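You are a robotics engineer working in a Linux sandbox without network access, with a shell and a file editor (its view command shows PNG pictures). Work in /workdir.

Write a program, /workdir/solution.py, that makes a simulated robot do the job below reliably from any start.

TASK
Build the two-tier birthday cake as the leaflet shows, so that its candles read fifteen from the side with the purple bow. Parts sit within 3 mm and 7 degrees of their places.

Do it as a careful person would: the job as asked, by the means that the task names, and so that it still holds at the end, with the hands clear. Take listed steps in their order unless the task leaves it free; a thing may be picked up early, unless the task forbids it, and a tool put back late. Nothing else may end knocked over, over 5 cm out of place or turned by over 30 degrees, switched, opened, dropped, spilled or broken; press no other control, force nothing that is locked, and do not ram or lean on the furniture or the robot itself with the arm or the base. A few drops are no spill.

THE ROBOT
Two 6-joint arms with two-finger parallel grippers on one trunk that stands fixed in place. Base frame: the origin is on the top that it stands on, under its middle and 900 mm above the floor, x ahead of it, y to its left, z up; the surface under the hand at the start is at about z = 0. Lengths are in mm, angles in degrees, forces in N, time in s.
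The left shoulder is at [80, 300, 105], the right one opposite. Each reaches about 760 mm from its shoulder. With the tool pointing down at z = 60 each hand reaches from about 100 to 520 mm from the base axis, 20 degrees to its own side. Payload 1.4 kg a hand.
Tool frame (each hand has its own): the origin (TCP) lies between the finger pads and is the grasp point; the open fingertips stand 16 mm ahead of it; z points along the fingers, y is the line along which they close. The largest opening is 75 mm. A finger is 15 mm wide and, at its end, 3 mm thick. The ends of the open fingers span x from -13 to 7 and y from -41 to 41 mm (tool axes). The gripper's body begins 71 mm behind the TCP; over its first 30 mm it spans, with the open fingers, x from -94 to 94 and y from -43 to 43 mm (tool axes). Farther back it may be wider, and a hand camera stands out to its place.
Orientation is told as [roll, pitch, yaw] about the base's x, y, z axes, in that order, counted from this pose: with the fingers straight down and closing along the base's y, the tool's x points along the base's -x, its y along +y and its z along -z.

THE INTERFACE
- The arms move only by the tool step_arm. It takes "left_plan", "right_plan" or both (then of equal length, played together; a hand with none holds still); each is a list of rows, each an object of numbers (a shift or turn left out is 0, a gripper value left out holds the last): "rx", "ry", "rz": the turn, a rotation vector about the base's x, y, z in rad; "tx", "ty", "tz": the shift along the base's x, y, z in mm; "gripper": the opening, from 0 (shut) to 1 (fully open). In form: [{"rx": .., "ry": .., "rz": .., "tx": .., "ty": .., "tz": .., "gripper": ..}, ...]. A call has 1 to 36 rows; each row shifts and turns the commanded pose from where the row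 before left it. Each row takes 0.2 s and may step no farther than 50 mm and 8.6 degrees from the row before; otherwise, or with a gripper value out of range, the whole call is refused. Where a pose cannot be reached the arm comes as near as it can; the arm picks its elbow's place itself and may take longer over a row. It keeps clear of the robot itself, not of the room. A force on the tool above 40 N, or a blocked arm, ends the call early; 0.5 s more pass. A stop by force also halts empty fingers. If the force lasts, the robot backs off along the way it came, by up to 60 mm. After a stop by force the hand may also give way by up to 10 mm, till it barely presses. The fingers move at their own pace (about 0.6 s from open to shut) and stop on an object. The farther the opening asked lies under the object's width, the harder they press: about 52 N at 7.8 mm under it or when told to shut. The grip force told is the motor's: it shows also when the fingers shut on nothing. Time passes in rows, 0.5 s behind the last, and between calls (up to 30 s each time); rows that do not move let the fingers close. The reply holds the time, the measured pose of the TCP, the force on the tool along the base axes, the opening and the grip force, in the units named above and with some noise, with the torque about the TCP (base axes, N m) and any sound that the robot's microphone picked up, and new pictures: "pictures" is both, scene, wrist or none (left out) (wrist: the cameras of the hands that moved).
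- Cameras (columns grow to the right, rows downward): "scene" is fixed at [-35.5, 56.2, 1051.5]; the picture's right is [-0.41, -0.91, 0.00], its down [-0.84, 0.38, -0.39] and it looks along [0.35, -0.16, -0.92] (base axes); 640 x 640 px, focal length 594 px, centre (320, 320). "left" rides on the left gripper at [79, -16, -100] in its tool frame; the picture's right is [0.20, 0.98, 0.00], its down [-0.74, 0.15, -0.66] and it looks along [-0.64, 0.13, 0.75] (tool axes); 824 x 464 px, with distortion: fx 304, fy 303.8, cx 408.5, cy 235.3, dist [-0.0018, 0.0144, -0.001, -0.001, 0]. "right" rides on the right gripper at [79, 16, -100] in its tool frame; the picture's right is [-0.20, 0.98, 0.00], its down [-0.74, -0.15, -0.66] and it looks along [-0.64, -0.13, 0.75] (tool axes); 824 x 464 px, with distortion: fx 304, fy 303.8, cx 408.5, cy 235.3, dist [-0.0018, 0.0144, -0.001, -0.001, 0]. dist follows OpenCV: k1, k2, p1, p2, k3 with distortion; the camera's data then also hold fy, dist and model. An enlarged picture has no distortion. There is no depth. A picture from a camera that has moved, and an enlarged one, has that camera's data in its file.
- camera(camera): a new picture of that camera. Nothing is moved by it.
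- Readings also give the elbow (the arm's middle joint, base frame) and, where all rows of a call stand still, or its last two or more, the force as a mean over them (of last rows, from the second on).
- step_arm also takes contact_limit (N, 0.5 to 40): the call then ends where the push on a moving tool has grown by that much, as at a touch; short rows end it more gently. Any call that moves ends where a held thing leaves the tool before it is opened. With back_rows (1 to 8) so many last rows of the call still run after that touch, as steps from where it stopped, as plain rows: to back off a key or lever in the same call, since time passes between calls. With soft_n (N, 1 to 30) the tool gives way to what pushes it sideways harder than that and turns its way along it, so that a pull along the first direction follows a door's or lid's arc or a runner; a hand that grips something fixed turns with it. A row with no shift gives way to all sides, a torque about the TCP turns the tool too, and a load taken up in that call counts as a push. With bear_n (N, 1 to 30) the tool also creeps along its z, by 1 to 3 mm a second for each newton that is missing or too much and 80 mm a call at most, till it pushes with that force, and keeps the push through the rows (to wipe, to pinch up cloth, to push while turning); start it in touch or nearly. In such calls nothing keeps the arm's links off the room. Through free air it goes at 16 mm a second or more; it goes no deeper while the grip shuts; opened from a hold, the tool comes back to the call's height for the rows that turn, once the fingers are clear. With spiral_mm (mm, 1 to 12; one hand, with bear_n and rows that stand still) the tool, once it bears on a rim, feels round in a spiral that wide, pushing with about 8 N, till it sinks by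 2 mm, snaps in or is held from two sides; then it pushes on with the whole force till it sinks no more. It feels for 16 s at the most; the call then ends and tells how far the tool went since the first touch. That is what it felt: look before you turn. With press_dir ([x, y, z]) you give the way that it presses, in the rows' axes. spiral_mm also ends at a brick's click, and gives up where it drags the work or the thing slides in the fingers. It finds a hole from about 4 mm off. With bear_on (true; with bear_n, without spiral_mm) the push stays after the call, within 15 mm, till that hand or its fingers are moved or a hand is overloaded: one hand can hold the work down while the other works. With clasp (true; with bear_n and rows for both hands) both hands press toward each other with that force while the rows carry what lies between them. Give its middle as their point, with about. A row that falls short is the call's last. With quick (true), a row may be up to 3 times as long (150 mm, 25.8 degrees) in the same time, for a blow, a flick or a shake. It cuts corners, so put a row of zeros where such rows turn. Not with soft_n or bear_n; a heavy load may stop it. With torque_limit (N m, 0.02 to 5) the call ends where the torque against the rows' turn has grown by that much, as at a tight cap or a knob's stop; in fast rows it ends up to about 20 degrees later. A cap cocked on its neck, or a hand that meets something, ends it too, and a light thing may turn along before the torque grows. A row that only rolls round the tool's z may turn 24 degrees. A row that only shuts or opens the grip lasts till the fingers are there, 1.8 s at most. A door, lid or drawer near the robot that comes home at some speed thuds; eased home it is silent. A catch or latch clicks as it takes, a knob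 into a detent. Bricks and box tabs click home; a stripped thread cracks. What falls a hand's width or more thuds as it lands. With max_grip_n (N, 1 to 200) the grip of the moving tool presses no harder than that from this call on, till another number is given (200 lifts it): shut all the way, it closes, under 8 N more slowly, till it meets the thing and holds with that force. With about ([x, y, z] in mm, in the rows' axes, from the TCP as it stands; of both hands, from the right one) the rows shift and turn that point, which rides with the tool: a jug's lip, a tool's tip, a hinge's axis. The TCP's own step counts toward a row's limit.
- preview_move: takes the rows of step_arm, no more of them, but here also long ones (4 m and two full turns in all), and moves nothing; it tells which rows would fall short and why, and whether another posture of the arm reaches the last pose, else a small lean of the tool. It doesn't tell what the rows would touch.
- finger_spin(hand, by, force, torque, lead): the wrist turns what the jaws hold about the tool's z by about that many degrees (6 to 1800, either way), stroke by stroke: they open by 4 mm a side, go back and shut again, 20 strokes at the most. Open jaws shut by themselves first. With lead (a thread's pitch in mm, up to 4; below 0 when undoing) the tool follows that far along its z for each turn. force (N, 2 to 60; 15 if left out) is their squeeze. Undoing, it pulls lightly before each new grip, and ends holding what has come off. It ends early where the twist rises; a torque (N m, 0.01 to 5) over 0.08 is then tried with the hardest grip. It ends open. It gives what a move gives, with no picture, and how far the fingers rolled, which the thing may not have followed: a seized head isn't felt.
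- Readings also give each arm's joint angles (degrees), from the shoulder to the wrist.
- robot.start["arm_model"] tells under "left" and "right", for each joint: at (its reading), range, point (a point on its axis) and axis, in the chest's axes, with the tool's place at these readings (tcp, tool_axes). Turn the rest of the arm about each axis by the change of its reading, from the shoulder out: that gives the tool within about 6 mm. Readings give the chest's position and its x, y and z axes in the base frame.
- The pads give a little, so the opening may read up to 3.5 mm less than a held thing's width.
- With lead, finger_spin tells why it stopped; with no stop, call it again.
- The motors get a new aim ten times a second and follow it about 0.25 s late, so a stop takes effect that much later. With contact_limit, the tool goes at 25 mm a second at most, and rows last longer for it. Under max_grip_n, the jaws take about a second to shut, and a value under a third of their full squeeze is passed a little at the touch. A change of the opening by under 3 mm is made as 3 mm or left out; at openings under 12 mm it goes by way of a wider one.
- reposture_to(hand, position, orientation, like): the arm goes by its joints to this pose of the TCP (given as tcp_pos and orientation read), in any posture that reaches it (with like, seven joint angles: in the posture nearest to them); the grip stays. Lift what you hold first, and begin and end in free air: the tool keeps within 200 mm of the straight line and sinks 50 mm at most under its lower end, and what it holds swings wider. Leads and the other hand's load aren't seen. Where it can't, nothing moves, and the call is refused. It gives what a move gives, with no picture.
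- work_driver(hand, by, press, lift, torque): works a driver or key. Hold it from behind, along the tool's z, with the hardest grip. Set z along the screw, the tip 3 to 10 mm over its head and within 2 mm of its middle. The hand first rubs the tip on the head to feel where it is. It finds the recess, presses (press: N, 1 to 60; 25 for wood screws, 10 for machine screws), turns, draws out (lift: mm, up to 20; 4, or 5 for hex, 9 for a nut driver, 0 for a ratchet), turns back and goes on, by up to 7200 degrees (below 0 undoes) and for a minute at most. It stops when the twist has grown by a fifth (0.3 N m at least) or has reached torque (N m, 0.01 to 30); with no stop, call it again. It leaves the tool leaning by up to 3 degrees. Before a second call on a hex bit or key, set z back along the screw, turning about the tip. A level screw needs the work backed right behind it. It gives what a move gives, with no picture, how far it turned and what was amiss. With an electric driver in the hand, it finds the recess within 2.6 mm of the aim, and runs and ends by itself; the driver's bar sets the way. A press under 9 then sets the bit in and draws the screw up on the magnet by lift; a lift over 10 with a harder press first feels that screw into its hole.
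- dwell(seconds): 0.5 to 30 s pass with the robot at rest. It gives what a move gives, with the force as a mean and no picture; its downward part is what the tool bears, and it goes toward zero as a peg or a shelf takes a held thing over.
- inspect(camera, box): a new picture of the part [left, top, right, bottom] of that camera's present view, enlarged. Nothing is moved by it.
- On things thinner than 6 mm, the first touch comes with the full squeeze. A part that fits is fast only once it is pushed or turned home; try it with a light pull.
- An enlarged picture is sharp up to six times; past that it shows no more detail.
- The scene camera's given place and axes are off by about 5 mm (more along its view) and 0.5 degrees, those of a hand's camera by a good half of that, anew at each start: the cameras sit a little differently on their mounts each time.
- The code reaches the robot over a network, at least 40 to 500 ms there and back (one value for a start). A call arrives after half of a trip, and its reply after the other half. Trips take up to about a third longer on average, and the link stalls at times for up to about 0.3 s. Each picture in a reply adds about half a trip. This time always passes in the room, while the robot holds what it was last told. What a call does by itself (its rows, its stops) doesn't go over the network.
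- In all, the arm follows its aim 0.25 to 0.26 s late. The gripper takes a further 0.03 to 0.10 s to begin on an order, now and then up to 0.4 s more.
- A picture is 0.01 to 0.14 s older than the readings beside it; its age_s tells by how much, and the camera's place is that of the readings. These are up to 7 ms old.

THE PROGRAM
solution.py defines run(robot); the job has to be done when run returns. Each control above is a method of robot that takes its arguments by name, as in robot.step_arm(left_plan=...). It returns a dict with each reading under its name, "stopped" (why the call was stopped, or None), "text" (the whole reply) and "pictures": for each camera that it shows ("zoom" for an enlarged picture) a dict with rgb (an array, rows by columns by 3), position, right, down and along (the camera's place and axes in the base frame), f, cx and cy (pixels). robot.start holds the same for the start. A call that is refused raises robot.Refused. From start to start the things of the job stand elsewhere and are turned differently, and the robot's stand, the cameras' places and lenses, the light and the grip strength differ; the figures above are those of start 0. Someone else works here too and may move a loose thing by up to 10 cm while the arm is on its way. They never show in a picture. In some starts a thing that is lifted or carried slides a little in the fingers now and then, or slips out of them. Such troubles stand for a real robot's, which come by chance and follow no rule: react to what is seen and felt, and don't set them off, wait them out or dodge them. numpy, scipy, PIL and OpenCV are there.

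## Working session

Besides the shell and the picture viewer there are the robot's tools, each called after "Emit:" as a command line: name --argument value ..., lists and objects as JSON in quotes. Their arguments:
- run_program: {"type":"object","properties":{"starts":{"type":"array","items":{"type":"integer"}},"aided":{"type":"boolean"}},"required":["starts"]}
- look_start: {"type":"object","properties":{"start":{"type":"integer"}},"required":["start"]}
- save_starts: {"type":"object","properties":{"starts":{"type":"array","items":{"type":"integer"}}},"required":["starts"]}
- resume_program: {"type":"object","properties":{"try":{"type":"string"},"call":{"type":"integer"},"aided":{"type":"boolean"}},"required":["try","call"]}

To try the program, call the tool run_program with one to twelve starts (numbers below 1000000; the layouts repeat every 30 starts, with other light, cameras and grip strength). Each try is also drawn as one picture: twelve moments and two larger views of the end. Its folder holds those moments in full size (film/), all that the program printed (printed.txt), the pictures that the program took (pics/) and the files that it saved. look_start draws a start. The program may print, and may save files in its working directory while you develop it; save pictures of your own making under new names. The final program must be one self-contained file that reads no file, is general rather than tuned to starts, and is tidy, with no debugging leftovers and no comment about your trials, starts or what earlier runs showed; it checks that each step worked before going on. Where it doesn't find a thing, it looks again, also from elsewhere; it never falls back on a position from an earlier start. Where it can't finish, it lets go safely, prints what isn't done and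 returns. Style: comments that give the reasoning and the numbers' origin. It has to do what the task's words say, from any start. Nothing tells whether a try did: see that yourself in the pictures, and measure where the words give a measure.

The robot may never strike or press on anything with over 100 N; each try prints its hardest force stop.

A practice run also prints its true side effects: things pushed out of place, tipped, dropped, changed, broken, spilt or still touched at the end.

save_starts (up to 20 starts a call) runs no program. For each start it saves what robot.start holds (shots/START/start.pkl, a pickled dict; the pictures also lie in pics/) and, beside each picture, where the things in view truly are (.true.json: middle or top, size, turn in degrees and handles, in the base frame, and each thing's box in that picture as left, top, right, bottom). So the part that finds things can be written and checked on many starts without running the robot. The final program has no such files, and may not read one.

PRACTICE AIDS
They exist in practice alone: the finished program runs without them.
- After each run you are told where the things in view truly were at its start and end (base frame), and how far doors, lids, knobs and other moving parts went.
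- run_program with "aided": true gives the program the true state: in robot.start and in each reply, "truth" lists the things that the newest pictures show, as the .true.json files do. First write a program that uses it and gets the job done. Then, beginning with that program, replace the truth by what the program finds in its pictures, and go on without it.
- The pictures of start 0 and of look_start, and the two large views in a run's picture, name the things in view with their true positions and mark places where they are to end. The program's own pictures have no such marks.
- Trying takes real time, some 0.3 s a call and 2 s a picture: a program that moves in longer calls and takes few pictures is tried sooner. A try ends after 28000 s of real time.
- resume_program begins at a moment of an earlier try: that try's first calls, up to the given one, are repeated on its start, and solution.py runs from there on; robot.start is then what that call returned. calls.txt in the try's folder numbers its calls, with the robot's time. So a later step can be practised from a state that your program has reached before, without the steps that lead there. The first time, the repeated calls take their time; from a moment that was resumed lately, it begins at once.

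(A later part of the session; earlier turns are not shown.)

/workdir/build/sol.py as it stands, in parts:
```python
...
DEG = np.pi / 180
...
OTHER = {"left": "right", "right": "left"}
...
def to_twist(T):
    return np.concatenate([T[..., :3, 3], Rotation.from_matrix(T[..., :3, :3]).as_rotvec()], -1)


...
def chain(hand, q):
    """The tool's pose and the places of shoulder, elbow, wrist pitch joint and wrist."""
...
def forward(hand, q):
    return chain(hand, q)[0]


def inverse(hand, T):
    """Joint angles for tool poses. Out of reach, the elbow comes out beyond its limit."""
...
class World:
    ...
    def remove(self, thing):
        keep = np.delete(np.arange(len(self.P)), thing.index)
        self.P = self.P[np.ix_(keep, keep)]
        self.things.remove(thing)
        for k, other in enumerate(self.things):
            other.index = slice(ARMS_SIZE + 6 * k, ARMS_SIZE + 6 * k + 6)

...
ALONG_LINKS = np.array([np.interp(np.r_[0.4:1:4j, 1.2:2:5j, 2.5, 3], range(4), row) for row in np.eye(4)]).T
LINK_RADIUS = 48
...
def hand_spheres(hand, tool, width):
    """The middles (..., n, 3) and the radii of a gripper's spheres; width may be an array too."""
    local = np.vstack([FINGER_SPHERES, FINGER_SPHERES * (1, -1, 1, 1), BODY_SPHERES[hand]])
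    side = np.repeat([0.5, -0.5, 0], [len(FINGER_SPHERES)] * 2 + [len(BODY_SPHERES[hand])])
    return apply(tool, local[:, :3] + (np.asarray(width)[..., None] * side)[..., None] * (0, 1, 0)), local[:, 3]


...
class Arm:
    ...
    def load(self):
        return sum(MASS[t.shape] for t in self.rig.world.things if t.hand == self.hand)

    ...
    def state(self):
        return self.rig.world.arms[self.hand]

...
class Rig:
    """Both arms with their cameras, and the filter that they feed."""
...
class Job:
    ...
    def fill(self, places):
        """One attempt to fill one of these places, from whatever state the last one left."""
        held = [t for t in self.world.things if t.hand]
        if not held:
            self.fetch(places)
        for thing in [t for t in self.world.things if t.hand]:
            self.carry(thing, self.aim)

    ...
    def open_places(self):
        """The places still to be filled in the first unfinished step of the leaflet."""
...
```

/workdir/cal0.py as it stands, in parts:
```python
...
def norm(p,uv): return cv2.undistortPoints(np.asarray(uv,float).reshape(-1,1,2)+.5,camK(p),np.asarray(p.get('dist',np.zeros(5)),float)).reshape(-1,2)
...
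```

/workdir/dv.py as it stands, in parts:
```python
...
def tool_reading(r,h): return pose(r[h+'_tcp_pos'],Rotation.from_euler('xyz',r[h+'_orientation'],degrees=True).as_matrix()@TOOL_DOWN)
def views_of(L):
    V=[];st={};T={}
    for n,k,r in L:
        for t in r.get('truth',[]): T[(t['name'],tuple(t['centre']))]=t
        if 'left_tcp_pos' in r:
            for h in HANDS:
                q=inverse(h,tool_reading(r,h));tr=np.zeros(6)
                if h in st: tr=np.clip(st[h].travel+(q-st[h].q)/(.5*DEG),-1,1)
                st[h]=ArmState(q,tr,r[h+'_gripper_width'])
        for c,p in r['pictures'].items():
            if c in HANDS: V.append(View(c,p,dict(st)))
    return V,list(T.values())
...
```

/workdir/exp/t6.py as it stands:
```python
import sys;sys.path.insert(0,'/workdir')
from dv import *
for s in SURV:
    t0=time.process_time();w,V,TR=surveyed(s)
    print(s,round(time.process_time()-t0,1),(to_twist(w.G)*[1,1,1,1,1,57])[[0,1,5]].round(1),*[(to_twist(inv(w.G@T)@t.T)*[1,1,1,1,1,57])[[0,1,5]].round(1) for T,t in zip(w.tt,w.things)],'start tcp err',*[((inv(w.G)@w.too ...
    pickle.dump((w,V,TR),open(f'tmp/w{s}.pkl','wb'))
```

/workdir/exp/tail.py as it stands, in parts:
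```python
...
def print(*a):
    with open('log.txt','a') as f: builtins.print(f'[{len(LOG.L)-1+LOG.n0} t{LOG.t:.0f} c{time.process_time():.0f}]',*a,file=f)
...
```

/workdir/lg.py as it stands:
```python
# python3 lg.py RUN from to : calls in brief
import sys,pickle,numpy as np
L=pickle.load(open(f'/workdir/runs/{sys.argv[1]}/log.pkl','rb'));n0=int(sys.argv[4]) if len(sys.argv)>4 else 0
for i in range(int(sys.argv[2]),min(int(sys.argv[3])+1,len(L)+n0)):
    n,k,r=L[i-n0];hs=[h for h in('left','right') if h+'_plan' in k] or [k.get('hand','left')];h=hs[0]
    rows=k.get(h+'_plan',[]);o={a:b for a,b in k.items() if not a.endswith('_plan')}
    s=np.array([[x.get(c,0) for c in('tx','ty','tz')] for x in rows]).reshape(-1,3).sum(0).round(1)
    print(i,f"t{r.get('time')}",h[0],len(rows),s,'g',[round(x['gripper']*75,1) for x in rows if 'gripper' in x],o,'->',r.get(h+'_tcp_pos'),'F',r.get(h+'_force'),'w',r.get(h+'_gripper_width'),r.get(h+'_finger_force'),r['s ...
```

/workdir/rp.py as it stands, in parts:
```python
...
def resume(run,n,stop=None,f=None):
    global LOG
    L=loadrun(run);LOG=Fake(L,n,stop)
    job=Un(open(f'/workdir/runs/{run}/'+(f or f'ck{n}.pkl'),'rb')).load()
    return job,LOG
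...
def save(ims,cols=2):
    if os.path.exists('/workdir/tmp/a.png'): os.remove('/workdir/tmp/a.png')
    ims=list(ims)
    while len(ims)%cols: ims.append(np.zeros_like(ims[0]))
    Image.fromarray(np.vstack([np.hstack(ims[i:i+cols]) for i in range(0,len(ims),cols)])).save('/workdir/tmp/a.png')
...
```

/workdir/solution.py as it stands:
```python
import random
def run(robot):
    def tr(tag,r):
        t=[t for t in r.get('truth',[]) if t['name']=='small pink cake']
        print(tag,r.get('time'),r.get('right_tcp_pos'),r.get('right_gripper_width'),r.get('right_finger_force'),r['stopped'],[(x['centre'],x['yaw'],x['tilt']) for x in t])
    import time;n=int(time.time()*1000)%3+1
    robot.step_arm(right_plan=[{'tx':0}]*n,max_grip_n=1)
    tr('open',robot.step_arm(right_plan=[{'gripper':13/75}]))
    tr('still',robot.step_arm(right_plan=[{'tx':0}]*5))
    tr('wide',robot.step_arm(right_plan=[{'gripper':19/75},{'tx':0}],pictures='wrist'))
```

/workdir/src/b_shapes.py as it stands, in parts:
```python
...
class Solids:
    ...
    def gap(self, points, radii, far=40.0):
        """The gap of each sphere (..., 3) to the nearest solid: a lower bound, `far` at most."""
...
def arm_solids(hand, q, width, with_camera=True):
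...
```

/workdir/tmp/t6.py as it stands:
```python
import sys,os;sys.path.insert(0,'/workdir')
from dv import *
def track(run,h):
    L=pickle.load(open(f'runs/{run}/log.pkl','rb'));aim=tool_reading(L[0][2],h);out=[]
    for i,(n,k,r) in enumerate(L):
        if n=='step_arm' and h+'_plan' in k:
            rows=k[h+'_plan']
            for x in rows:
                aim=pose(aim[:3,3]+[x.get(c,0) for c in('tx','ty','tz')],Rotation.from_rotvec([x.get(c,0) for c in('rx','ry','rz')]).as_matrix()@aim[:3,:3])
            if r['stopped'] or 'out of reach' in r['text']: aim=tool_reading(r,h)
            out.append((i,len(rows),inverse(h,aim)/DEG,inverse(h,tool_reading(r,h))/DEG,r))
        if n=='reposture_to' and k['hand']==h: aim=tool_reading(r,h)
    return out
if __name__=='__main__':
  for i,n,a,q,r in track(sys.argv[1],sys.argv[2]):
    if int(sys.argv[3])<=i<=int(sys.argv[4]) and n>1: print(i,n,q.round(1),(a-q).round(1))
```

```bash
cd /workdir && cat > tmp/t7.py <<'EOF'
import sys,os;sys.path.insert(0,'/workdir');sys.path.insert(0,'/workdir/tmp')
from t6 import *
for run in sys.argv[1:]:
  for h in HANDS:
    o=track(run,h);prev=0;s=''
    for i,n,a,q,r in o:
        if n>1:
            d=to_twist(inv(forward(h,q*DEG))@forward(h,a*DEG));m=np.linalg.norm(d[3:])/DEG
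            if r['stopped'] or 'out of reach' in r['text'] : s+=f' [{i} {(r["stopped"] or "oor")[:30]}]'
            elif abs(m-prev)>2.2 : s+=f' {i}:{m:.1f}/{np.linalg.norm(d[:3]):.0f}';prev=m
    print(run,h,s[:900])
EOF
python3 tmp/t7.py 027_start184 027_start183 027_start198
```

```text
027_start184 left  1:2.5/10 226:0.3/3 [337 oor] 354:2.7/8 360:0.5/9 384:2.8/13 471:0.4/21 477:4.2/3 489:1.5/12 667:4.1/9 670:0.9/7 672:3.3/9 685:1.0/6 686:4.2/18 690:1.5/5 707:4.0/13 747:1.4/6 755:3.7/11 802:0.8/7 850:3.4/13
027_start184 right  8:2.8/0 100:0.6/1 334:4.0/8 438:1.8/15 441:4.4/9 557:1.9/6 559:4.3/7 563:2.0/7 565:4.2/7 719:1.1/9 723:3.8/5 875:6.5/11 886:3.6/3
027_start183 left  33:3.1/15 80:0.8/10 298:3.0/15 314:0.3/4 324:3.3/20 331:0.4/6 427:3.3/9 440:0.9/7 1233:3.2/3
027_start183 right  8:3.0/1 168:0.7/2 541:3.0/14 549:0.5/6 627:3.0/14 630:0.7/6 648:4.5/24 668:6.7/24 671:4.4/17 672:1.7/11 678:5.3/18 690:2.1/12 696:5.3/17 700:1.7/10 890:4.9/25 898:1.4/11 1070:4.0/4 1092:1.1/8 1099:4.0/5 1164:1.0/7 1171:5.4/6 1175:2.0/15 1199:4.5/8 1202:1.9/6 1243:4.2/7 1249:1.9/7
027_start198 left  1:2.4/10 29:4.7/6 31:0.8/8 232:3.3/9 240:0.9/5 341:3.5/20 368:1.0/8
027_start198 right  8:2.9/2 263:0.7/16 541:4.4/21 551:1.6/10 557:5.2/21 568:1.9/11 574:5.6/23 591:2.1/12 597:5.9/22 601:2.0/11 607:6.2/23 614:2.7/15 620:6.4/26 626:3.0/16 632:6.4/26 642:3.2/17 645:0.7/4 719:3.8/18 720:1.3/12 736:3.6/6 759:1.0/3 814:4.8/22 816:2.0/10
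```

```bash
cd /workdir && python3 tmp/t6.py 027_start184 right 300 345;  python3 lg.py 027_start184 331 339 | cut -c1-420; python3 - <<'EOF'
import pickle,glob,re,collections
C=collections.Counter()
for f in glob.glob('/workdir/runs/027*/log.pkl'):
    for n,k,r in pickle.load(open(f,'rb'))[1:]:
        if n=='preview_move': continue
        for l in r['text'].split('\n'):
            if not l.startswith(('left_','right_','time','chest')) and 'joints allow' not in l: C[re.sub(r'-?[\d.]+','#',l)[:230]]+=1
for l,c in C.most_common(30): print(c,l)
EOF
```

```text
302 15 [ 44.    8.2  97.5  49.5  39.  -26.9] [-0.1 -1.2  0.6 -0.6 -0.6 -0.2]
306 23 [-35.8 -30.2  80.1  75.2   0.7   0.3] [ 0.4 -0.1 -1.   0.9 -1.2  0.3]
310 31 [ -3.5   3.   96.1  80.6  51.4 107. ] [0.1 0.9 0.5 0.8 1.2 1.2]
314 31 [ 65.4   2.6 102.8  70.9 -40.4  22.4] [ 0.1  1.2 -1.5 -0.3 -1.3  0.3]
334 5 [ 67.7   7.8  98.2  78.  -46.4  11.8] [ 1.5  2.9 -2.6  3.7 -3.5 -4.9]
342 29 [-38.1 -32.5  84.1  71.2   4.7   2.7] [ 2.8  2.2 -5.   2.7 -4.2 -2. ]
331 t695.6 r 1 [0 0 0] g [] {'pictures': 'wrist'} -> [277.2, -116.1, 171.0] F [-0.8, -2.2, -1.6] w 10.0 0.1  right joints allow a turn about the tool's z of: [150.0, -100.0]
332 t696.9 l 1 [0 0 0] g [] {'pictures': 'wrist'} -> [356.8, -122.0, 146.0] F [6.4, -3.1, 2.2] w 30.9 20.6  left joints allow a turn about the tool's z of: [20.0, -20.0]
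333 tNone r 4 [-11.   -0.8   7.7] g [] {} -> None F None w None None  every row is in reach
334 t699.8 r 5 [-9.7  2.  10.8] g [10.0] {} -> [272.6, -114.6, 178.4] F [-0.3, -3.8, -0.8] w 10.0 0.0  right joints allow a turn about the tool's z of: [0.0, -110.0]
335 t700.9 r 1 [0 0 0] g [] {'pictures': 'wrist'} -> [272.6, -114.5, 178.5] F [0.1, -3.5, -1.7] w 10.0 0.0  right joints allow a turn about the tool's z of: [0.0, -110.0]
336 t702.3 l 1 [0 0 0] g [] {'pictures': 'wrist'} -> [355.8, -122.1, 146.2] F [6.3, -2.5, 0.0] w 30.9 20.5  left joints allow a turn about the tool's z of: [0.0, -20.0]
337 t703.7 l 2 [  1.5   2.1 -30.4] g [] {} -> [355.6, -122.1, 146.2] F [5.7, -2.9, 1.7] w 30.9 21.2  left hand out of reach, approached as far as the arm can: row 1 (row 1: the arm would meet the other arm; short by 33.0 mm and 4.0 degrees) left joints allow a turn about the tool's z of: [0.0, -20.0]
338 tNone l 1 [-0.1  0.1  6.3] g [] {} -> None F None w None None  every row is in reach
339 t706.0 l 2 [ 0.9 -0.7  1.5] g [] {} -> [355.5, -122.2, 146.3] F [5.4, -2.8, 0.9] w 30.9 20.8  left joints allow a turn about the tool's z of: [0.0, -20.0]
1570 head pan, tilt: [#, #]
616 stops so far: #
23 the right forearm leant on something, up to # N
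13 stopped in row # (right hand): the held thing left the tool; the commanded pose is now the measured one
4 stopped in row # (left hand): the held thing left the tool; the commanded pose is now the measured one
2 the left forearm leant on something, up to # N
1 left hand out of reach, approached as far as the arm can: row # (row #: the arm would meet the other arm; short by # mm and # degrees)
1 stopped in row # (right hand): the arm was blocked; the commanded pose is now the measured one
1 right hand out of reach, approached as far as the arm can: row # (row #: the arm would meet the robot's body; short by # mm and # degrees)
1 right hand out of reach, approached as far as the arm can: row # (row #: the arm would meet the other arm; short by # mm and # degrees)
1 left hand out of reach, approached as far as the arm can: row # (row #: the arm would meet the robot's body; short by # mm and # degrees)
```

```bash
cd /workdir && grep -v "  see" runs/027_start184/log.txt | awk '{n=substr($1,2)+0; if(n>=290&&n<=345)print}' | cut -c1-190; cat > tmp/t8.py <<'EOF'
import sys,os;sys.path.insert(0,'/workdir');os.environ['SRC']='src_bak_027'
from rp import *
for n in (231,340,415,774,843):
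    job,LOG=resume('027_start184',n);a=job.arms['right'];print(n,(inverse('right',a.aim)/DEG).round(1),(a.state.q/DEG).round(1),(a.extra/DEG).round(1).tolist())
EOF
python3 tmp/t8.py
```

```text
[291 t625 c66] gauge y (0s)
[295 t631 c66] shut (30.9, 20.9) (0s)
[300 t637 c66] gauge y (0s)
[304 t645 c66] gauge gy (0s)
[304 t645 c66] plan_held yellow rose left cost 2.7 w33 z43 lean 42 at None (0s)
[310 t664 c67] change_side True (0s)
[312 t667 c67] gauge gy doubt 2.09 (0s)
[314 t675 c67] change_side True (0s)
[316 t678 c67] gauge gy doubt 0.73 (0s)
[320 t682 c68] gauge gy doubt 0.65 (0s)
[325 t689 c68] poke (array([ 0.8,  0.1, -3.2]), [-0.5, 0.1, 1.8]) (0s)
[332 t697 c68] gauge gy doubt 0.88 (0s)
[334 t700 c68] change_side True (0s)
[336 t702 c68] gauge gy doubt 0.73 (0s)
[337 t704 c68] SETBACK the left arm stopped: out of reach
[339 t706 c68] the left arm stopped: out of reach
[340 t708 c68] checkpoint 340
[340 t708 c68] plan_held yellow rose left cost 4.2 w33 z41 lean 42 at None (0s)
231 [-21.5   5.8 130.5  81.9  66.4 -75.8] [-21.4   5.2 130.5  80.9  65.6 -76.2] [[0.0, 0.0, 0.0, 0.0, 0.0, 0.0], [0.0, 0.0, 0.0, 0.0, 0.0, 0.0]]
340 [ 69.2  10.7  95.5  81.7 -49.8   6.8] [ 67.8   7.8  98.   78.  -46.5  11.7] [[0.0, 0.0, 0.0, 0.0, 0.0, 0.0], [0.0, 0.0, 0.0, 0.0, 0.0, 0.0]]
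415 [ -0.2 -38.1 146.4   6.4  41.7 -59.2] [ -0.8 -38.8 149.2   1.2  41.8 -60.2] [[0.0, 0.0, 0.0, 0.0, 0.0, 0.0], [0.0, 0.0, 0.0, 0.0, 0.0, 0.0]]
774 [ 36.  -16.3  88.1  73.8   6.9   5. ] [ 33.7 -17.6  91.8  70.6  10.2   7.6] [[1.3, 1.5, -1.5, 1.5, -1.5, -1.5], [0.6, 0.4, 0.6, 0.5, 0.6, 0.6]]
843 [ 20.6 -22.5  91.   63.5  43.   31.7] [ 18.1 -23.2  93.8  62.8  46.9  34.7] [[1.5, -0.1, -0.8, -0.1, -1.5, -1.5], [0.6, 0.0, 0.1, -0.1, 0.6, 0.6]]
```

```bash
cd /workdir && grep -n "def arm_solids" -B22 -A14 src/b_shapes.py; cat > tmp/t9.py <<'EOF'
import sys,os,re;sys.path.insert(0,'/workdir');sys.path.insert(0,'/workdir/tmp')
from dv import *
rows=[]
for f in sorted(glob.glob('runs/027*/log.txt')):
    L=pickle.load(open(f.replace('.txt','.pkl'),'rb'))
    for l in open(f):
        m=re.match(r'\[(\d+) .*refused (\w+) \[(.*?)\].*other arm; short by ([\d.]+)?',l)
        if not m: continue
        n=int(m[1]);h=m[2];q=np.array(m[3].split(),float)*DEG;o=OTHER[h]
        r=next(L[k][2] for k in range(n,0,-1) if 'left_tcp_pos' in L[k][2]);qo=inverse(o,tool_reading(r,o))
        S=arm_solids(o,qo,r[o+'_gripper_width'],True);tool,pts=chain(h,q)
        mid,rad=hand_spheres(h,tool,10);gh=S.gap(mid,rad,200);gl=S.gap(ALONG_LINKS@pts,LINK_RADIUS,200)
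        _,po=chain(o,qo);A=np.linspace(0,3,31);pa=np.array([np.interp(A,range(4),c) for c in pts.T]).T;pb=np.array([np.interp(A,range(4),c) for c in po.T]).T
        d=np.linalg.norm(pa[:,None]-pb,axis=-1);i,j=np.unravel_index(d.argmin(),d.shape)
        rows.append((round(float(gh.min())),round(float(gl.min())),int(gl.argmin()),round(d.min()),round(A[i],1),round(A[j],1),m[4]))
print(len(rows))
for r in sorted(rows,key=lambda r:-min(r[:2]))[:45]: print(*r,end=' | ')
EOF
python3 tmp/t9.py
```

```text
213-
214-
215-def finger_part(*sections):
216-    """From sections (z, least x, greatest x, thickness); y counts from the finger's inner face."""
217-    return Piece([(x, y, z) for z, x0, x1, thick in sections for x in (x0, x1) for y in (0, thick)])
218-
219-
220-FINGER_SECTIONS = [(16, -1, 5, 2.5), (4, -12, 7, 5.5), (-28, -40, 8, 15), (-42, -62, 8, 30), (-64, -62, 8, 30)]
221-FINGER = [finger_part(*FINGER_SECTIONS[:3]), finger_part(*FINGER_SECTIONS[2:]),
222-          finger_part((-42, -62, -60, 30), (-48, -97, -60, 20), (-60, -97, -60, 20))]
223-FINGERS = {s: Solids.of([Piece(p.corners * (1, s, 1)) for p in FINGER]) for s in (1, -1)}
224-PALM = Solids.of(box((-95, 6), (-47, 47), (-84, -54)) + lathe([(-195, 30), (-80, 30)], None, -44))
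225-LENS = {hand: Solids.of(box((72, 102), (-18 * s - 14, -18 * s + 14), (-126, -96))
226-                        + box((-20, 80), (-20 * s, 6 * s), (-120, -106))) for hand, s in SIDE.items()}
227-LINK = {length: Solids.of(lathe([(-35, 38), (length + 35, 38)])) for length in (UPPER_ARM, FOREARM, WRIST_LINK)}
228-
229-
230-def gripper_solids(hand, width, with_camera=True):
231-    sets = [FINGERS[s].at(pose((0, s * width / 2, 0))) for s in (1, -1)] + [PALM]
232-    return Solids.join(sets + [LENS[hand]] * with_camera)
233-
234-
235:def arm_solids(hand, q, width, with_camera=True):
236-    tool, points = chain(hand, q)
237-    across = rot(2, q[0])[:, 1]
238-    sets = [gripper_solids(hand, width, with_camera).at(tool)]
239-    sets += [link.at(pose(a, frame(b - a, across))) for link, a, b in zip(LINK.values(), points, points[1:])]
240-    outward = cross(points[2] - points[3], across)
241-    sets.append(LINK[WRIST_LINK].at(pose(points[3] - unit(outward) * 10, frame(-outward, across))))
242-    return Solids.join(sets)
24
70 79 10 165 3.0 1.4 4.0 | 68 62 10 148 3.0 1.3 12.0 | 57 66 10 152 3.0 1.1 11.0 | 52 69 10 155 3.0 1.3 17.0 | 57 43 9 129 2.5 1.3 7.0 | 34 50 10 137 3.0 0.7 14.0 | 34 33 9 156 2.7 3.0 3.0 | 33 53 10 139 3.0 1.2 46.0 | 33 63 10 149 3.0 0.9 4.0 | 31 61 10 147 3.0 1.4 5.0 | 31 41 10 128 3.0 1.3 68.0 | 30 58 10 145 3.0 1.9 6.0 | 39 28 10 114 3.0 0.5 35.0 | 27 29 10 115 3.0 1.3 29.0 | 19 37 10 124 3.0 0.7 8.0 | 19 60 10 147 3.0 1.1 4.0 | 18 35 9 146 2.7 3.0 9.0 | 13 17 10 144 3.0 3.0 4.0 | 13 29 10 115 3.0 1.4 32.0 | 25 10 9 185 2.0 3.0 6.0 | -5 55 10 141 3.0 1.3 5.0 | -6 63 10 149 3.0 1.0 25.0 | -6 62 10 149 3.0 1.4 6.0 | -10 28 10 114 3.0 0.5 5.0 | 
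```

```bash
cd /workdir && cat > tmp/t10.py <<'EOF'
import sys,os;sys.path.insert(0,'/workdir');os.environ['SRC']='src_bak_027'
from rp import *
run=sys.argv[1];ck=sorted(int(f[2:-4]) for f in os.listdir('runs/'+run) if f.startswith('ck'))
go=Rig.go;R=[]
def g(self,hand,q,*a,**k):
    go(self,hand,q,*a,**k);R.append((self.arms[hand].load>.2,(self.arms[hand].state.q-q)/DEG))
Rig.go=g
for n in ck[:14]:
    job,LOG=resume(run,n)
    try: job.fill(job.open_places())
    except (End,Setback) as e: pass
for heavy in (False,True):
    d=np.abs([r for h,r in R if h==heavy])
    if len(d): print(run,heavy,len(d),np.percentile(d,[50,90,100],axis=0).round(1).tolist(),np.sort(d.max(1))[-6:].round(1))
EOF
(python3 tmp/t10.py 027_start209 & python3 tmp/t10.py 027_start200; wait) 2>&1 | tail;  grep -v "  see" runs/027_start198/log.txt | awk '{n=substr($1,2)+0; if(n>=700&&n<=800)print}' | cut -c1-190 | head -50
```

```text
bash: line 420: 16932 Killed                     python3 tmp/t10.py 027_start200
027_start209 False 57 [[0.2, 0.3, 0.3, 0.4, 0.1, 0.2], [0.6, 0.6, 0.8, 1.0, 0.5, 0.6], [0.8, 0.9, 1.5, 1.7, 0.9, 2.0]] [1.3 1.4 1.4 1.5 1.7 2. ]
027_start209 True 2 [[0.5, 1.0, 0.9, 1.3, 0.6, 0.4], [0.7, 1.2, 1.3, 1.6, 0.7, 0.4], [0.7, 1.2, 1.4, 1.7, 0.7, 0.4]] [0.9 1.7]
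[711 t1184 c113] shut (11.4, 23.0) (0s)
[714 t1188 c113] refind 0.67 (0s)
[714 t1188 c113] gauge p (0s)
[714 t1188 c114] plan_held candle 1 right cost 19.5 w4 z-1 lean 150 at [360. 253. 126.] (0s)
[722 t1211 c114] gauge p (0s)
[725 t1214 c114] gauge p (0s)
[729 t1220 c114] shut (3.2, 26.9) (0s)
[734 t1226 c115] gauge p (0s)
[734 t1226 c115] plan_held candle 1 left cost 13.1 w9 z34 lean 100 at [301.  59. 241.] (0s)
[741 t1241 c115] gauge p (0s)
[745 t1245 c115] gauge p (0s)
[751 t1253 c115] shut (22.4, 25.4) (0s)
[751 t1253 c115] SETBACK the fingers missed the candle 1
[754 t1257 c115] the fingers missed the candle 1
[755 t1258 c115] checkpoint 755
[755 t1258 c116] plan_held candle 1 left cost 16.0 w9 z34 lean 100 at [353. 233. 178.] (0s)
[763 t1275 c116] gauge p (0s)
[767 t1279 c116] gauge p (0s)
[772 t1286 c116] shut (0.0, 20.4) (0s)
[772 t1286 c116] SETBACK the fingers missed the candle 1
[775 t1290 c116] the fingers missed the candle 1
[776 t1291 c116] checkpoint 776
[776 t1291 c116] plan_held candle 1 left cost 13.5 w9 z34 lean 100 at [324. 238. 142.] (0s)
[782 t1302 c116] gauge p (0s)
[785 t1304 c117] gauge p (0s)
[791 t1313 c117] shut (0.0, 0.0) (0s)
[791 t1313 c117] SETBACK the fingers missed the candle 1
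[794 t1317 c117] the fingers missed the candle 1
[795 t1318 c117] checkpoint 795
[795 t1318 c117] plan_held candle 1 left cost 16.3 w9 z34 lean 100 at [327.  76. 241.] (1s)
```

```bash
cd /workdir && awk '{n=substr($1,2)+0; if(n>=690&&n<=772)print}' runs/027_start198/log.txt | grep -v "see . \(pillar\|small\)" | cut -c1-160; cat > tmp/pv.py <<'EOF'
# python3 tmp/pv.py RUN call call ... : the pictures of these calls
import sys,pickle,glob,os,numpy as np
from PIL import Image,ImageDraw
d='/workdir/runs/'+sys.argv[1];L=pickle.load(open(d+'/log.pkl','rb'));fs={};want=[int(a) for a in sys.argv[2:]];ims={}
t=open(d+'/log.txt').readline();n0=int(t[1:].split()[0]) if 'checkpoint' in t and len(L)<max(want) else 0
for f in sorted(glob.glob(d+'/pics/*.png'),key=lambda f:int(os.path.basename(f).split('_')[0])): fs.setdefault(os.path.basename(f)[:-4].split('_',1)[1],[]).append(f)
for i,(n,k,r) in enumerate(L):
    for c in r['pictures']:
        f=fs[c].pop(0)
        if i+n0 in want: im=Image.open(f).convert('RGB').resize((660,372));ImageDraw.Draw(im).text((5,5),f'{i+n0} {c}',fill=(255,255,0));ims[i+n0]=np.array(im)
ims=[ims[w] for w in want if w in ims]
if len(ims)%2: ims.append(ims[0]*0)
if os.path.exists('/workdir/tmp/a.png'): os.remove('/workdir/tmp/a.png')
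Image.fromarray(np.vstack([np.hstack(ims[i:i+2]) for i in range(0,len(ims),2)])).save('/workdir/tmp/a.png')
EOF
python3 tmp/pv.py 027_start198 734 740 741 745
```

```text
[693 t1151 c111]   see l crown  0.97 n40/71 s1.0 [ 0.2  0.6  1.1 -0.7 -1.1  0. ] err [-0.9 -0.2  1.3] tilt 1/0
[694 t1152 c111]   see r crown  0.95 n81/81 s2.9 [-0.4 -0.1  0.1 -0.2  1.8 -0. ] err [-1.2 -0.1  1.3] tilt 1/0
[694 t1152 c111] sits crown True [ 0.7 -0.   1.2] tilt 1.1 
[694 t1152 c111] sits crown True [ 0.7 -0.   1.2] tilt 1.1 
[694 t1152 c111] sits crown True [ 0.7 -0.   1.2] tilt 1.1 
[694 t1152 c111] checkpoint 694
[694 t1152 c112] plan_pick candle 1 left cost 19.3 w12 z42 lean 50 at None from [ 169. -270.   11.] tilt 1 (0s)
[695 t1152 c113] refused left [-56.   4.  91.  76.  -5.   7.] row 23: the arm would meet the other arm; short by 6.0 mm and 4.0 degrees; anoth
[701 t1172 c113]   see l candle 1  0.87 n103/116 s1.2 [ 0.1 -1.2  1.3  3.6  1.7  1.5] err [-2.5  3.7  0.3] tilt 5/0
[705 t1176 c113]   see l candle 1  0.77 n99/112 s3.0 [-0.2  1.8 -0.8 -1.8 -0.9  0. ] err [-2.4  2.  -0.2] tilt 3/0
[711 t1184 c113] shut (11.4, 23.0) (0s)
[714 t1188 c113] refind 0.67 (0s)
[714 t1188 c113]   see l candle 1 left 0.72 n44/101 s2.9 [ 1.  -1.6  0.4 -9.4 -5.1 -5.9] err [-3.3  3.6  0.5] tilt 9/1
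[714 t1188 c113] gauge p (0s)
[714 t1188 c114] plan_held candle 1 right cost 19.5 w4 z-1 lean 150 at [360. 253. 126.] (0s)
[722 t1211 c114]   see r candle 1 left 0.86 n56/76 s4.0 [-2.3  3.3  0.2  0.2  2.   5. ] err [ 1.1  1.2 -0.6] tilt 70/64
[722 t1211 c114]   see l candle 1 left 0.84 n43/106 s1.8 [ 0.3 -0.4 -0.1  0.5  0.9  0.9] err [ 0.8  1.1 -0.4] tilt 69/64
[722 t1211 c114] gauge p (0s)
[725 t1214 c114]   see r candle 1 left 0.85 n39/64 s1.0 [-0.   0.8 -0.3 -0.  -0.3 -0.3] err [ 0.5  1.1 -0.7] tilt 69/64
[725 t1214 c114] gauge p (0s)
[729 t1220 c114] shut (3.2, 26.9) (0s)
[734 t1226 c115]   see r candle 1 right 0.97 n22/70 s1.1 [ 0.3 -0.5  0.4 -0.2  3.7  1.6] err [0.7 1.3 0.7] tilt 67/65
[734 t1226 c115] gauge p (0s)
[734 t1226 c115] plan_held candle 1 left cost 13.1 w9 z34 lean 100 at [301.  59. 241.] (0s)
[741 t1241 c115]   see l candle 1 right 0.96 n88/94 s2.9 [-0.9 -1.5 -0.6  5.9 -4.6  0.1] err [-0.9  1.2  0. ] tilt 147/147
[741 t1241 c115]   see r candle 1 right 1.00 n28/64 s0.7 [-0.1  0.3  0.1  0.   0.1 -0.1] err [-0.7  1.1 -0.1] tilt 147/147
[741 t1241 c115] gauge p (0s)
[745 t1245 c115]   see l candle 1 right 0.95 n92/96 s1.5 [-0.3  0.3 -0.2  0.2 -0.4  0.7] err [-0.4  0.8  1. ] tilt 147/147
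[745 t1245 c115] gauge p (0s)
[751 t1253 c115] shut (22.4, 25.4) (0s)
[751 t1253 c115] SETBACK the fingers missed the candle 1
[754 t1257 c115] the fingers missed the candle 1
[755 t1258 c115] checkpoint 755
[755 t1258 c116] plan_held candle 1 left cost 16.0 w9 z34 lean 100 at [353. 233. 178.] (0s)
[763 t1275 c116]   see l candle 1 right 0.98 n95/96 s1.3 [ 0.3 -0.6  0.8  1.   0.1  0.6] err [ 0.2  1.1 -0.2] tilt 89/88
[763 t1275 c116]   see r candle 1 right 1.00 n25/62 s0.7 [-0.2 -0.   0.1 -0.1  0.4 -0.3] err [ 0.3  1.2 -0.4] tilt 88/88
[763 t1275 c116] gauge p (0s)
[767 t1279 c116]   see l candle 1 right 0.96 n93/95 s1.2 [0.2 0.  0.3 0.3 0.  0.3] err [-0.2  1.3 -0.1] tilt 88/88
[767 t1279 c116] gauge p (0s)
[772 t1286 c116] shut (0.0, 20.4) (0s)
[772 t1286 c116] SETBACK the fingers missed the candle 1
```

View /workdir/tmp/a.png

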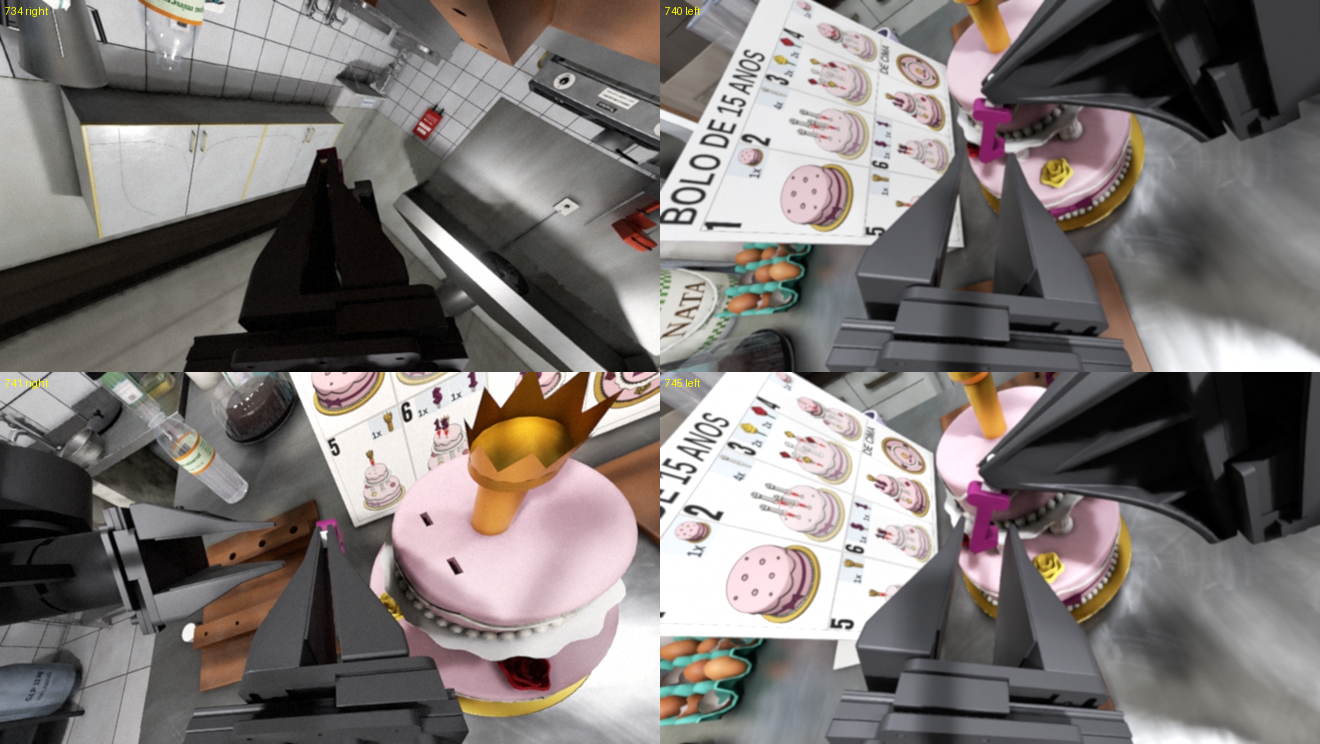

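```bash
cd /workdir; ls; wc -l src/*; cat build.py; cat exp/cap.py; cat exp/tail.py
```

```text
__pycache__
build
build.py
cal0.py
cal1.py
cm.py
dv.py
ed.py
exp
fitk.py
g0.py
jl.py
kin0.py
lg.py
log.txt
mont.py
pics
rect.py
rp.py
runs
shots
solution.py
src
src_bak_026
src_bak_027
src_bak_1430
src_bak_1600
start0
surv.py
tmp
tr.py
   180 src/a_geo.py
   242 src/b_shapes.py
   461 src/c_vision.py
   347 src/d_find.py
   180 src/e_plan.py
   235 src/e_take.py
   288 src/f_move.py
   237 src/g_look.py
   132 src/g_put.py
   289 src/h_job.py
  2591 total
import glob,sys,os
s='\n\n'.join(open(f).read() for f in sorted(glob.glob('/workdir/'+os.environ.get('SRC','src')+'/*.py')))
os.makedirs('/workdir/build',exist_ok=True)
if not os.path.exists('/workdir/build/sol.py') or open('/workdir/build/sol.py').read()!=s: open('/workdir/build/sol.py','w').write(s)
if sys.argv[0].endswith('build.py'):
    if 'final' in sys.argv: open('/workdir/solution.py','w').write(s)
    if 'dev' in sys.argv:
        a=[x for x in sys.argv[2:] if not x.endswith('.py')];r=(a[0],int(a[1])) if a else None
        x=''.join(open(f).read() for f in sys.argv[2:] if f.endswith('.py'))
        open('/workdir/solution.py','w').write('import os\nos.environ["OPENBLAS_NUM_THREADS"]="1"\n'+s+f'\nRESUME={r!r}\n'+open('/workdir/exp/tail.py').read()+x)
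T_CAP=2500


# ======================================================== development tail
import os, pickle, time, traceback, builtins, sys
NAMES={'pillar':'white cake pillar','red rose':'red rose pick','yellow rose':'yellow rose pick','crown':'gold crown topper','candle 1':'purple one candle','candle 5':'purple five candle','small cake':'small pink cake','large cake':'large pink cake'}
np.set_printoptions(linewidth=200,suppress=True,precision=2)
class Log:
    def __init__(s,robot): s.r=robot;s.start=robot.start;s.Refused=robot.Refused;s.L=[('start',{},s.slim(robot.start))];s.t=robot.start['time'];s.n0=0;s.truth=[]
    def slim(s,r): return dict(r,pictures={c:{k:v for k,v in p.items() if k!='rgb'} for c,p in r['pictures'].items()})
    def __getattr__(s,n):
        if n.startswith('__'): raise AttributeError(n)
        def f(**k):
            r=getattr(s.r,n)(**k);s.L.append((n,k,s.slim(r)));s.t=r.get('time',s.t)
            if r['pictures']: s.truth=r.get('truth',[]);s.npic=s.__dict__.get('npic',0)+1
            return r
        return f
LOG=None;T_CAP=3000
def print(*a):
    with open('log.txt','a') as f: builtins.print(f'[{len(LOG.L)-1+LOG.n0} t{LOG.t:.0f} c{time.process_time():.0f}]',*a,file=f)
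SHAPES={x.name:x for x in (BIG_CAKE,LEAFLET,*BOARDS.values(),*STATIONS,BOTTLE)}
CLASSES={c.__name__:c for c in (Job,Lookout,Place,Rig,Arm,World,Thing,View,ArmState,Plan,Solids,Lines)}
class Pk(pickle.Pickler):
    def persistent_id(s,o):
        if isinstance(o,Shape): return 'S'+o.name
        if isinstance(o,Log): return 'R'
        if isinstance(o,type) and CLASSES.get(o.__name__) is o: return 'C'+o.__name__
class Un(pickle.Unpickler):
    def persistent_load(s,p): return SHAPES[p[1:]] if p[0]=='S' else CLASSES[p[1:]] if p[0]=='C' else LOG
def dump(o,f):
    with open(f,'wb') as h: Pk(h).dump(o)
def checkpoint(job):
    n=len(LOG.L)-1+LOG.n0;v=job.rig.views;job.rig.views=v[-2:];dump(job,f'ck{n}.pkl');job.rig.views=v;print('checkpoint',n)
_measure=World.measure
SEEN=[]
def measure(self,view,thing,guess=None,need=0.5):
    l=_measure(self,view,thing,guess,need)
    if getattr(view,'verbose',False) and thing.shape.name in NAMES:
        T=self.where(thing,view.arms);c=(T@thing.shape.middle)[:3,3];tt=[t for t in getattr(view,'truth',[]) if t['name']==NAMES[thing.shape.name]];e=''
        if tt:
            t=min(tt,key=lambda t:np.linalg.norm(c-t['centre']));e=f"err {(c-t['centre']).round(1)} tilt {np.arccos(min(1,T[2,2]))/DEG:.0f}/{t['tilt']}"
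        if l is not None and (thing.shape is not BIG_CAKE or l.share<.65):
            print('  see',view.hand[0],thing.shape.name,thing.hand or '',f'{l.share:.2f} n{l.count}/{l.whole} s{l.surprise:.1f}',(l.twist*[1,1,1,57,57,57]).round(1),e)
            if thing.shape is not BIG_CAKE and (l.share<.75 or thing.shape is SMALL_CAKE and (thing.hand or c[2]>150)): save_crop(view,l)
    return l
def save_crop(view,l,size=200):
    lo=l.pixels.min(0);hi=l.pixels.max(0);c=(lo+hi)/2;w=(hi-lo).max()*.65+14;s=size/(2*w)
    M=np.array([[s,0,size/2-s*c[0]],[0,s,size/2-s*c[1]]]);im=cv2.warpAffine(view.rgb,M,(size,size),flags=cv2.INTER_CUBIC)
    for p,t in zip(l.pixels,l.trust):
        a=M@np.r_[p,1];cv2.circle(im,(int(a[0]*16),int(a[1]*16)),13,(0,255,0) if t>.6 else (255,0,255),-1,cv2.LINE_AA,4)
    os.makedirs('crops',exist_ok=True);cv2.imwrite(f'crops/{len(LOG.L)-1+LOG.n0:04d}_{len(os.listdir("crops")):03d}_{view.hand[0]}_{l.share*100:.0f}.jpg',im[...,::-1])
World.measure=measure
_look=Lookout.look
def look(self,hand,*things):
    p=self.rig.picture
    def picture(h):
        v=p(h);v.verbose=True;v.truth=LOG.truth;return v
    self.rig.picture=picture
    try: return _look(self,hand,*things)
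    finally: del self.rig.picture
Lookout.look=look
def traced(owner,name,fmt):
    f=getattr(owner,name) if owner else globals()[name]
    def g(*a,**k):
        t=time.process_time();r=f(*a,**k);print(name,fmt(r,*a),f'({time.process_time()-t:.0f}s)');return r
    setattr(owner,name,g) if owner else globals().__setitem__(name,g)
def leanof(T): return f"lean {np.arccos(np.clip(-T[2,2],-1,1))/DEG:.0f}"
def fplan(p,*a): return f"{p.thing.shape.name} {p.hand} cost {p.cost:.1f} w{p.width:.0f} z{p.grip[2,3]:.0f} {leanof(p.grip)} at {None if p.at is None else p.at[:3,3].round()}" if p.hand else 'none'
traced(None,'plan_pick',lambda p,*a:fplan(p)+(f" from {p.thing.T[:3,3].round()} tilt {np.arccos(p.thing.T[2,2])/DEG:.0f}" if p.hand else ''));traced(None,'plan_held',fplan)
traced(Lookout,'find_missing',lambda r,*a:[(t.shape.name,round(float(t.score),2),(t.T@t.shape.middle)[:3,3].round().astype(int).tolist(),round(np.arccos(np.clip(t.T[2,2],-1,1))/DEG)) for t in r])
traced(Arm,'shut',lambda r,arm,*a:(arm.state.width,arm.squeeze));traced(Arm,'shut_gently',lambda r,arm,*a:(arm.state.width,arm.squeeze))
traced(Arm,'poke',lambda r,arm,goal,tip,*a:((apply(arm.tool,tip[None])-apply(goal,tip[None]))[0].round(1),LOG.L[-1][2][arm.hand+'_force']))
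traced(Lookout,'gauge',lambda r,e,t,h,sp,*b:(''.join(sorted(c[0] for c in r)) or 'FAIL')+(' doubt %.2f'%e.world.tip_doubt(t,b[0]) if b else ''));traced(Lookout,'refind',lambda r,e,t,*a:round(float(rate(t,r)[0]),2));traced(Lookout,'seek',lambda r,e,t:t.shape.name);traced(Fitting,'change_side',lambda r,*a:r)
_let_go=Job.let_go
def let_go(self,thing):
    print('let go',(inv(self.seat(self.aim))@self.world.where(thing))[:3,3].round(1),LOG.L[-1][2][thing.hand+'_force']);_let_go(self,thing)
Job.let_go=let_go
_sits=Job.sits
def sits(self,place,thing):
    off=inv(self.seat(place)@thing.shape.middle)@self.world.where(thing)@thing.shape.middle;r=_sits(self,place,thing)
    if np.linalg.norm(off[:3,3])<20: print('sits',thing.shape.name,r,off[:3,3].round(1),'tilt %.1f'%(angle_between(off[:3,2],UP)/DEG),'' if thing.shape.round else 'yaw %.1f'%(to_twist(off)[5]/DEG))
    return r
Job.sits=sits
_may=Arm.first_barred
def may(self,path):
    r=_may(self,path)
    if r is not None: print('refused',self.hand,(r/DEG).round(),LOG.L[-1][2]['text'].split('(')[-1][:80])
    return r
Arm.first_barred=may
_fill=Job.fill
def fill(self,*a):
    if LOG.t>T_CAP: raise TimeoutError('time cap')
    checkpoint(self);return _fill(self,*a)
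Job.fill=fill
_Sb=Setback.__init__
def sb(self,*a):
    Exception.__init__(self,*a);print('SETBACK',*a)
Setback.__init__=sb
_run=run
def run(robot):
    global LOG
    LOG=Log(robot)
    try:
        if RESUME:
            LOG.n0=RESUME[1];job=Un(open(f'/workdir/runs/{RESUME[0]}/ck{RESUME[1]}.pkl','rb')).load();print('done',job.build());job.stand_clear()
        else: _run(LOG)
    except Exception: print(traceback.format_exc());builtins.print(traceback.format_exc()[-300:])
    finally:
        pickle.dump(LOG.L,open('log.pkl','wb'))
        t=open('log.txt').read();builtins.print(t.split('\n')[-2][:100],'| setbacks',t.count('SETBACK'))
```

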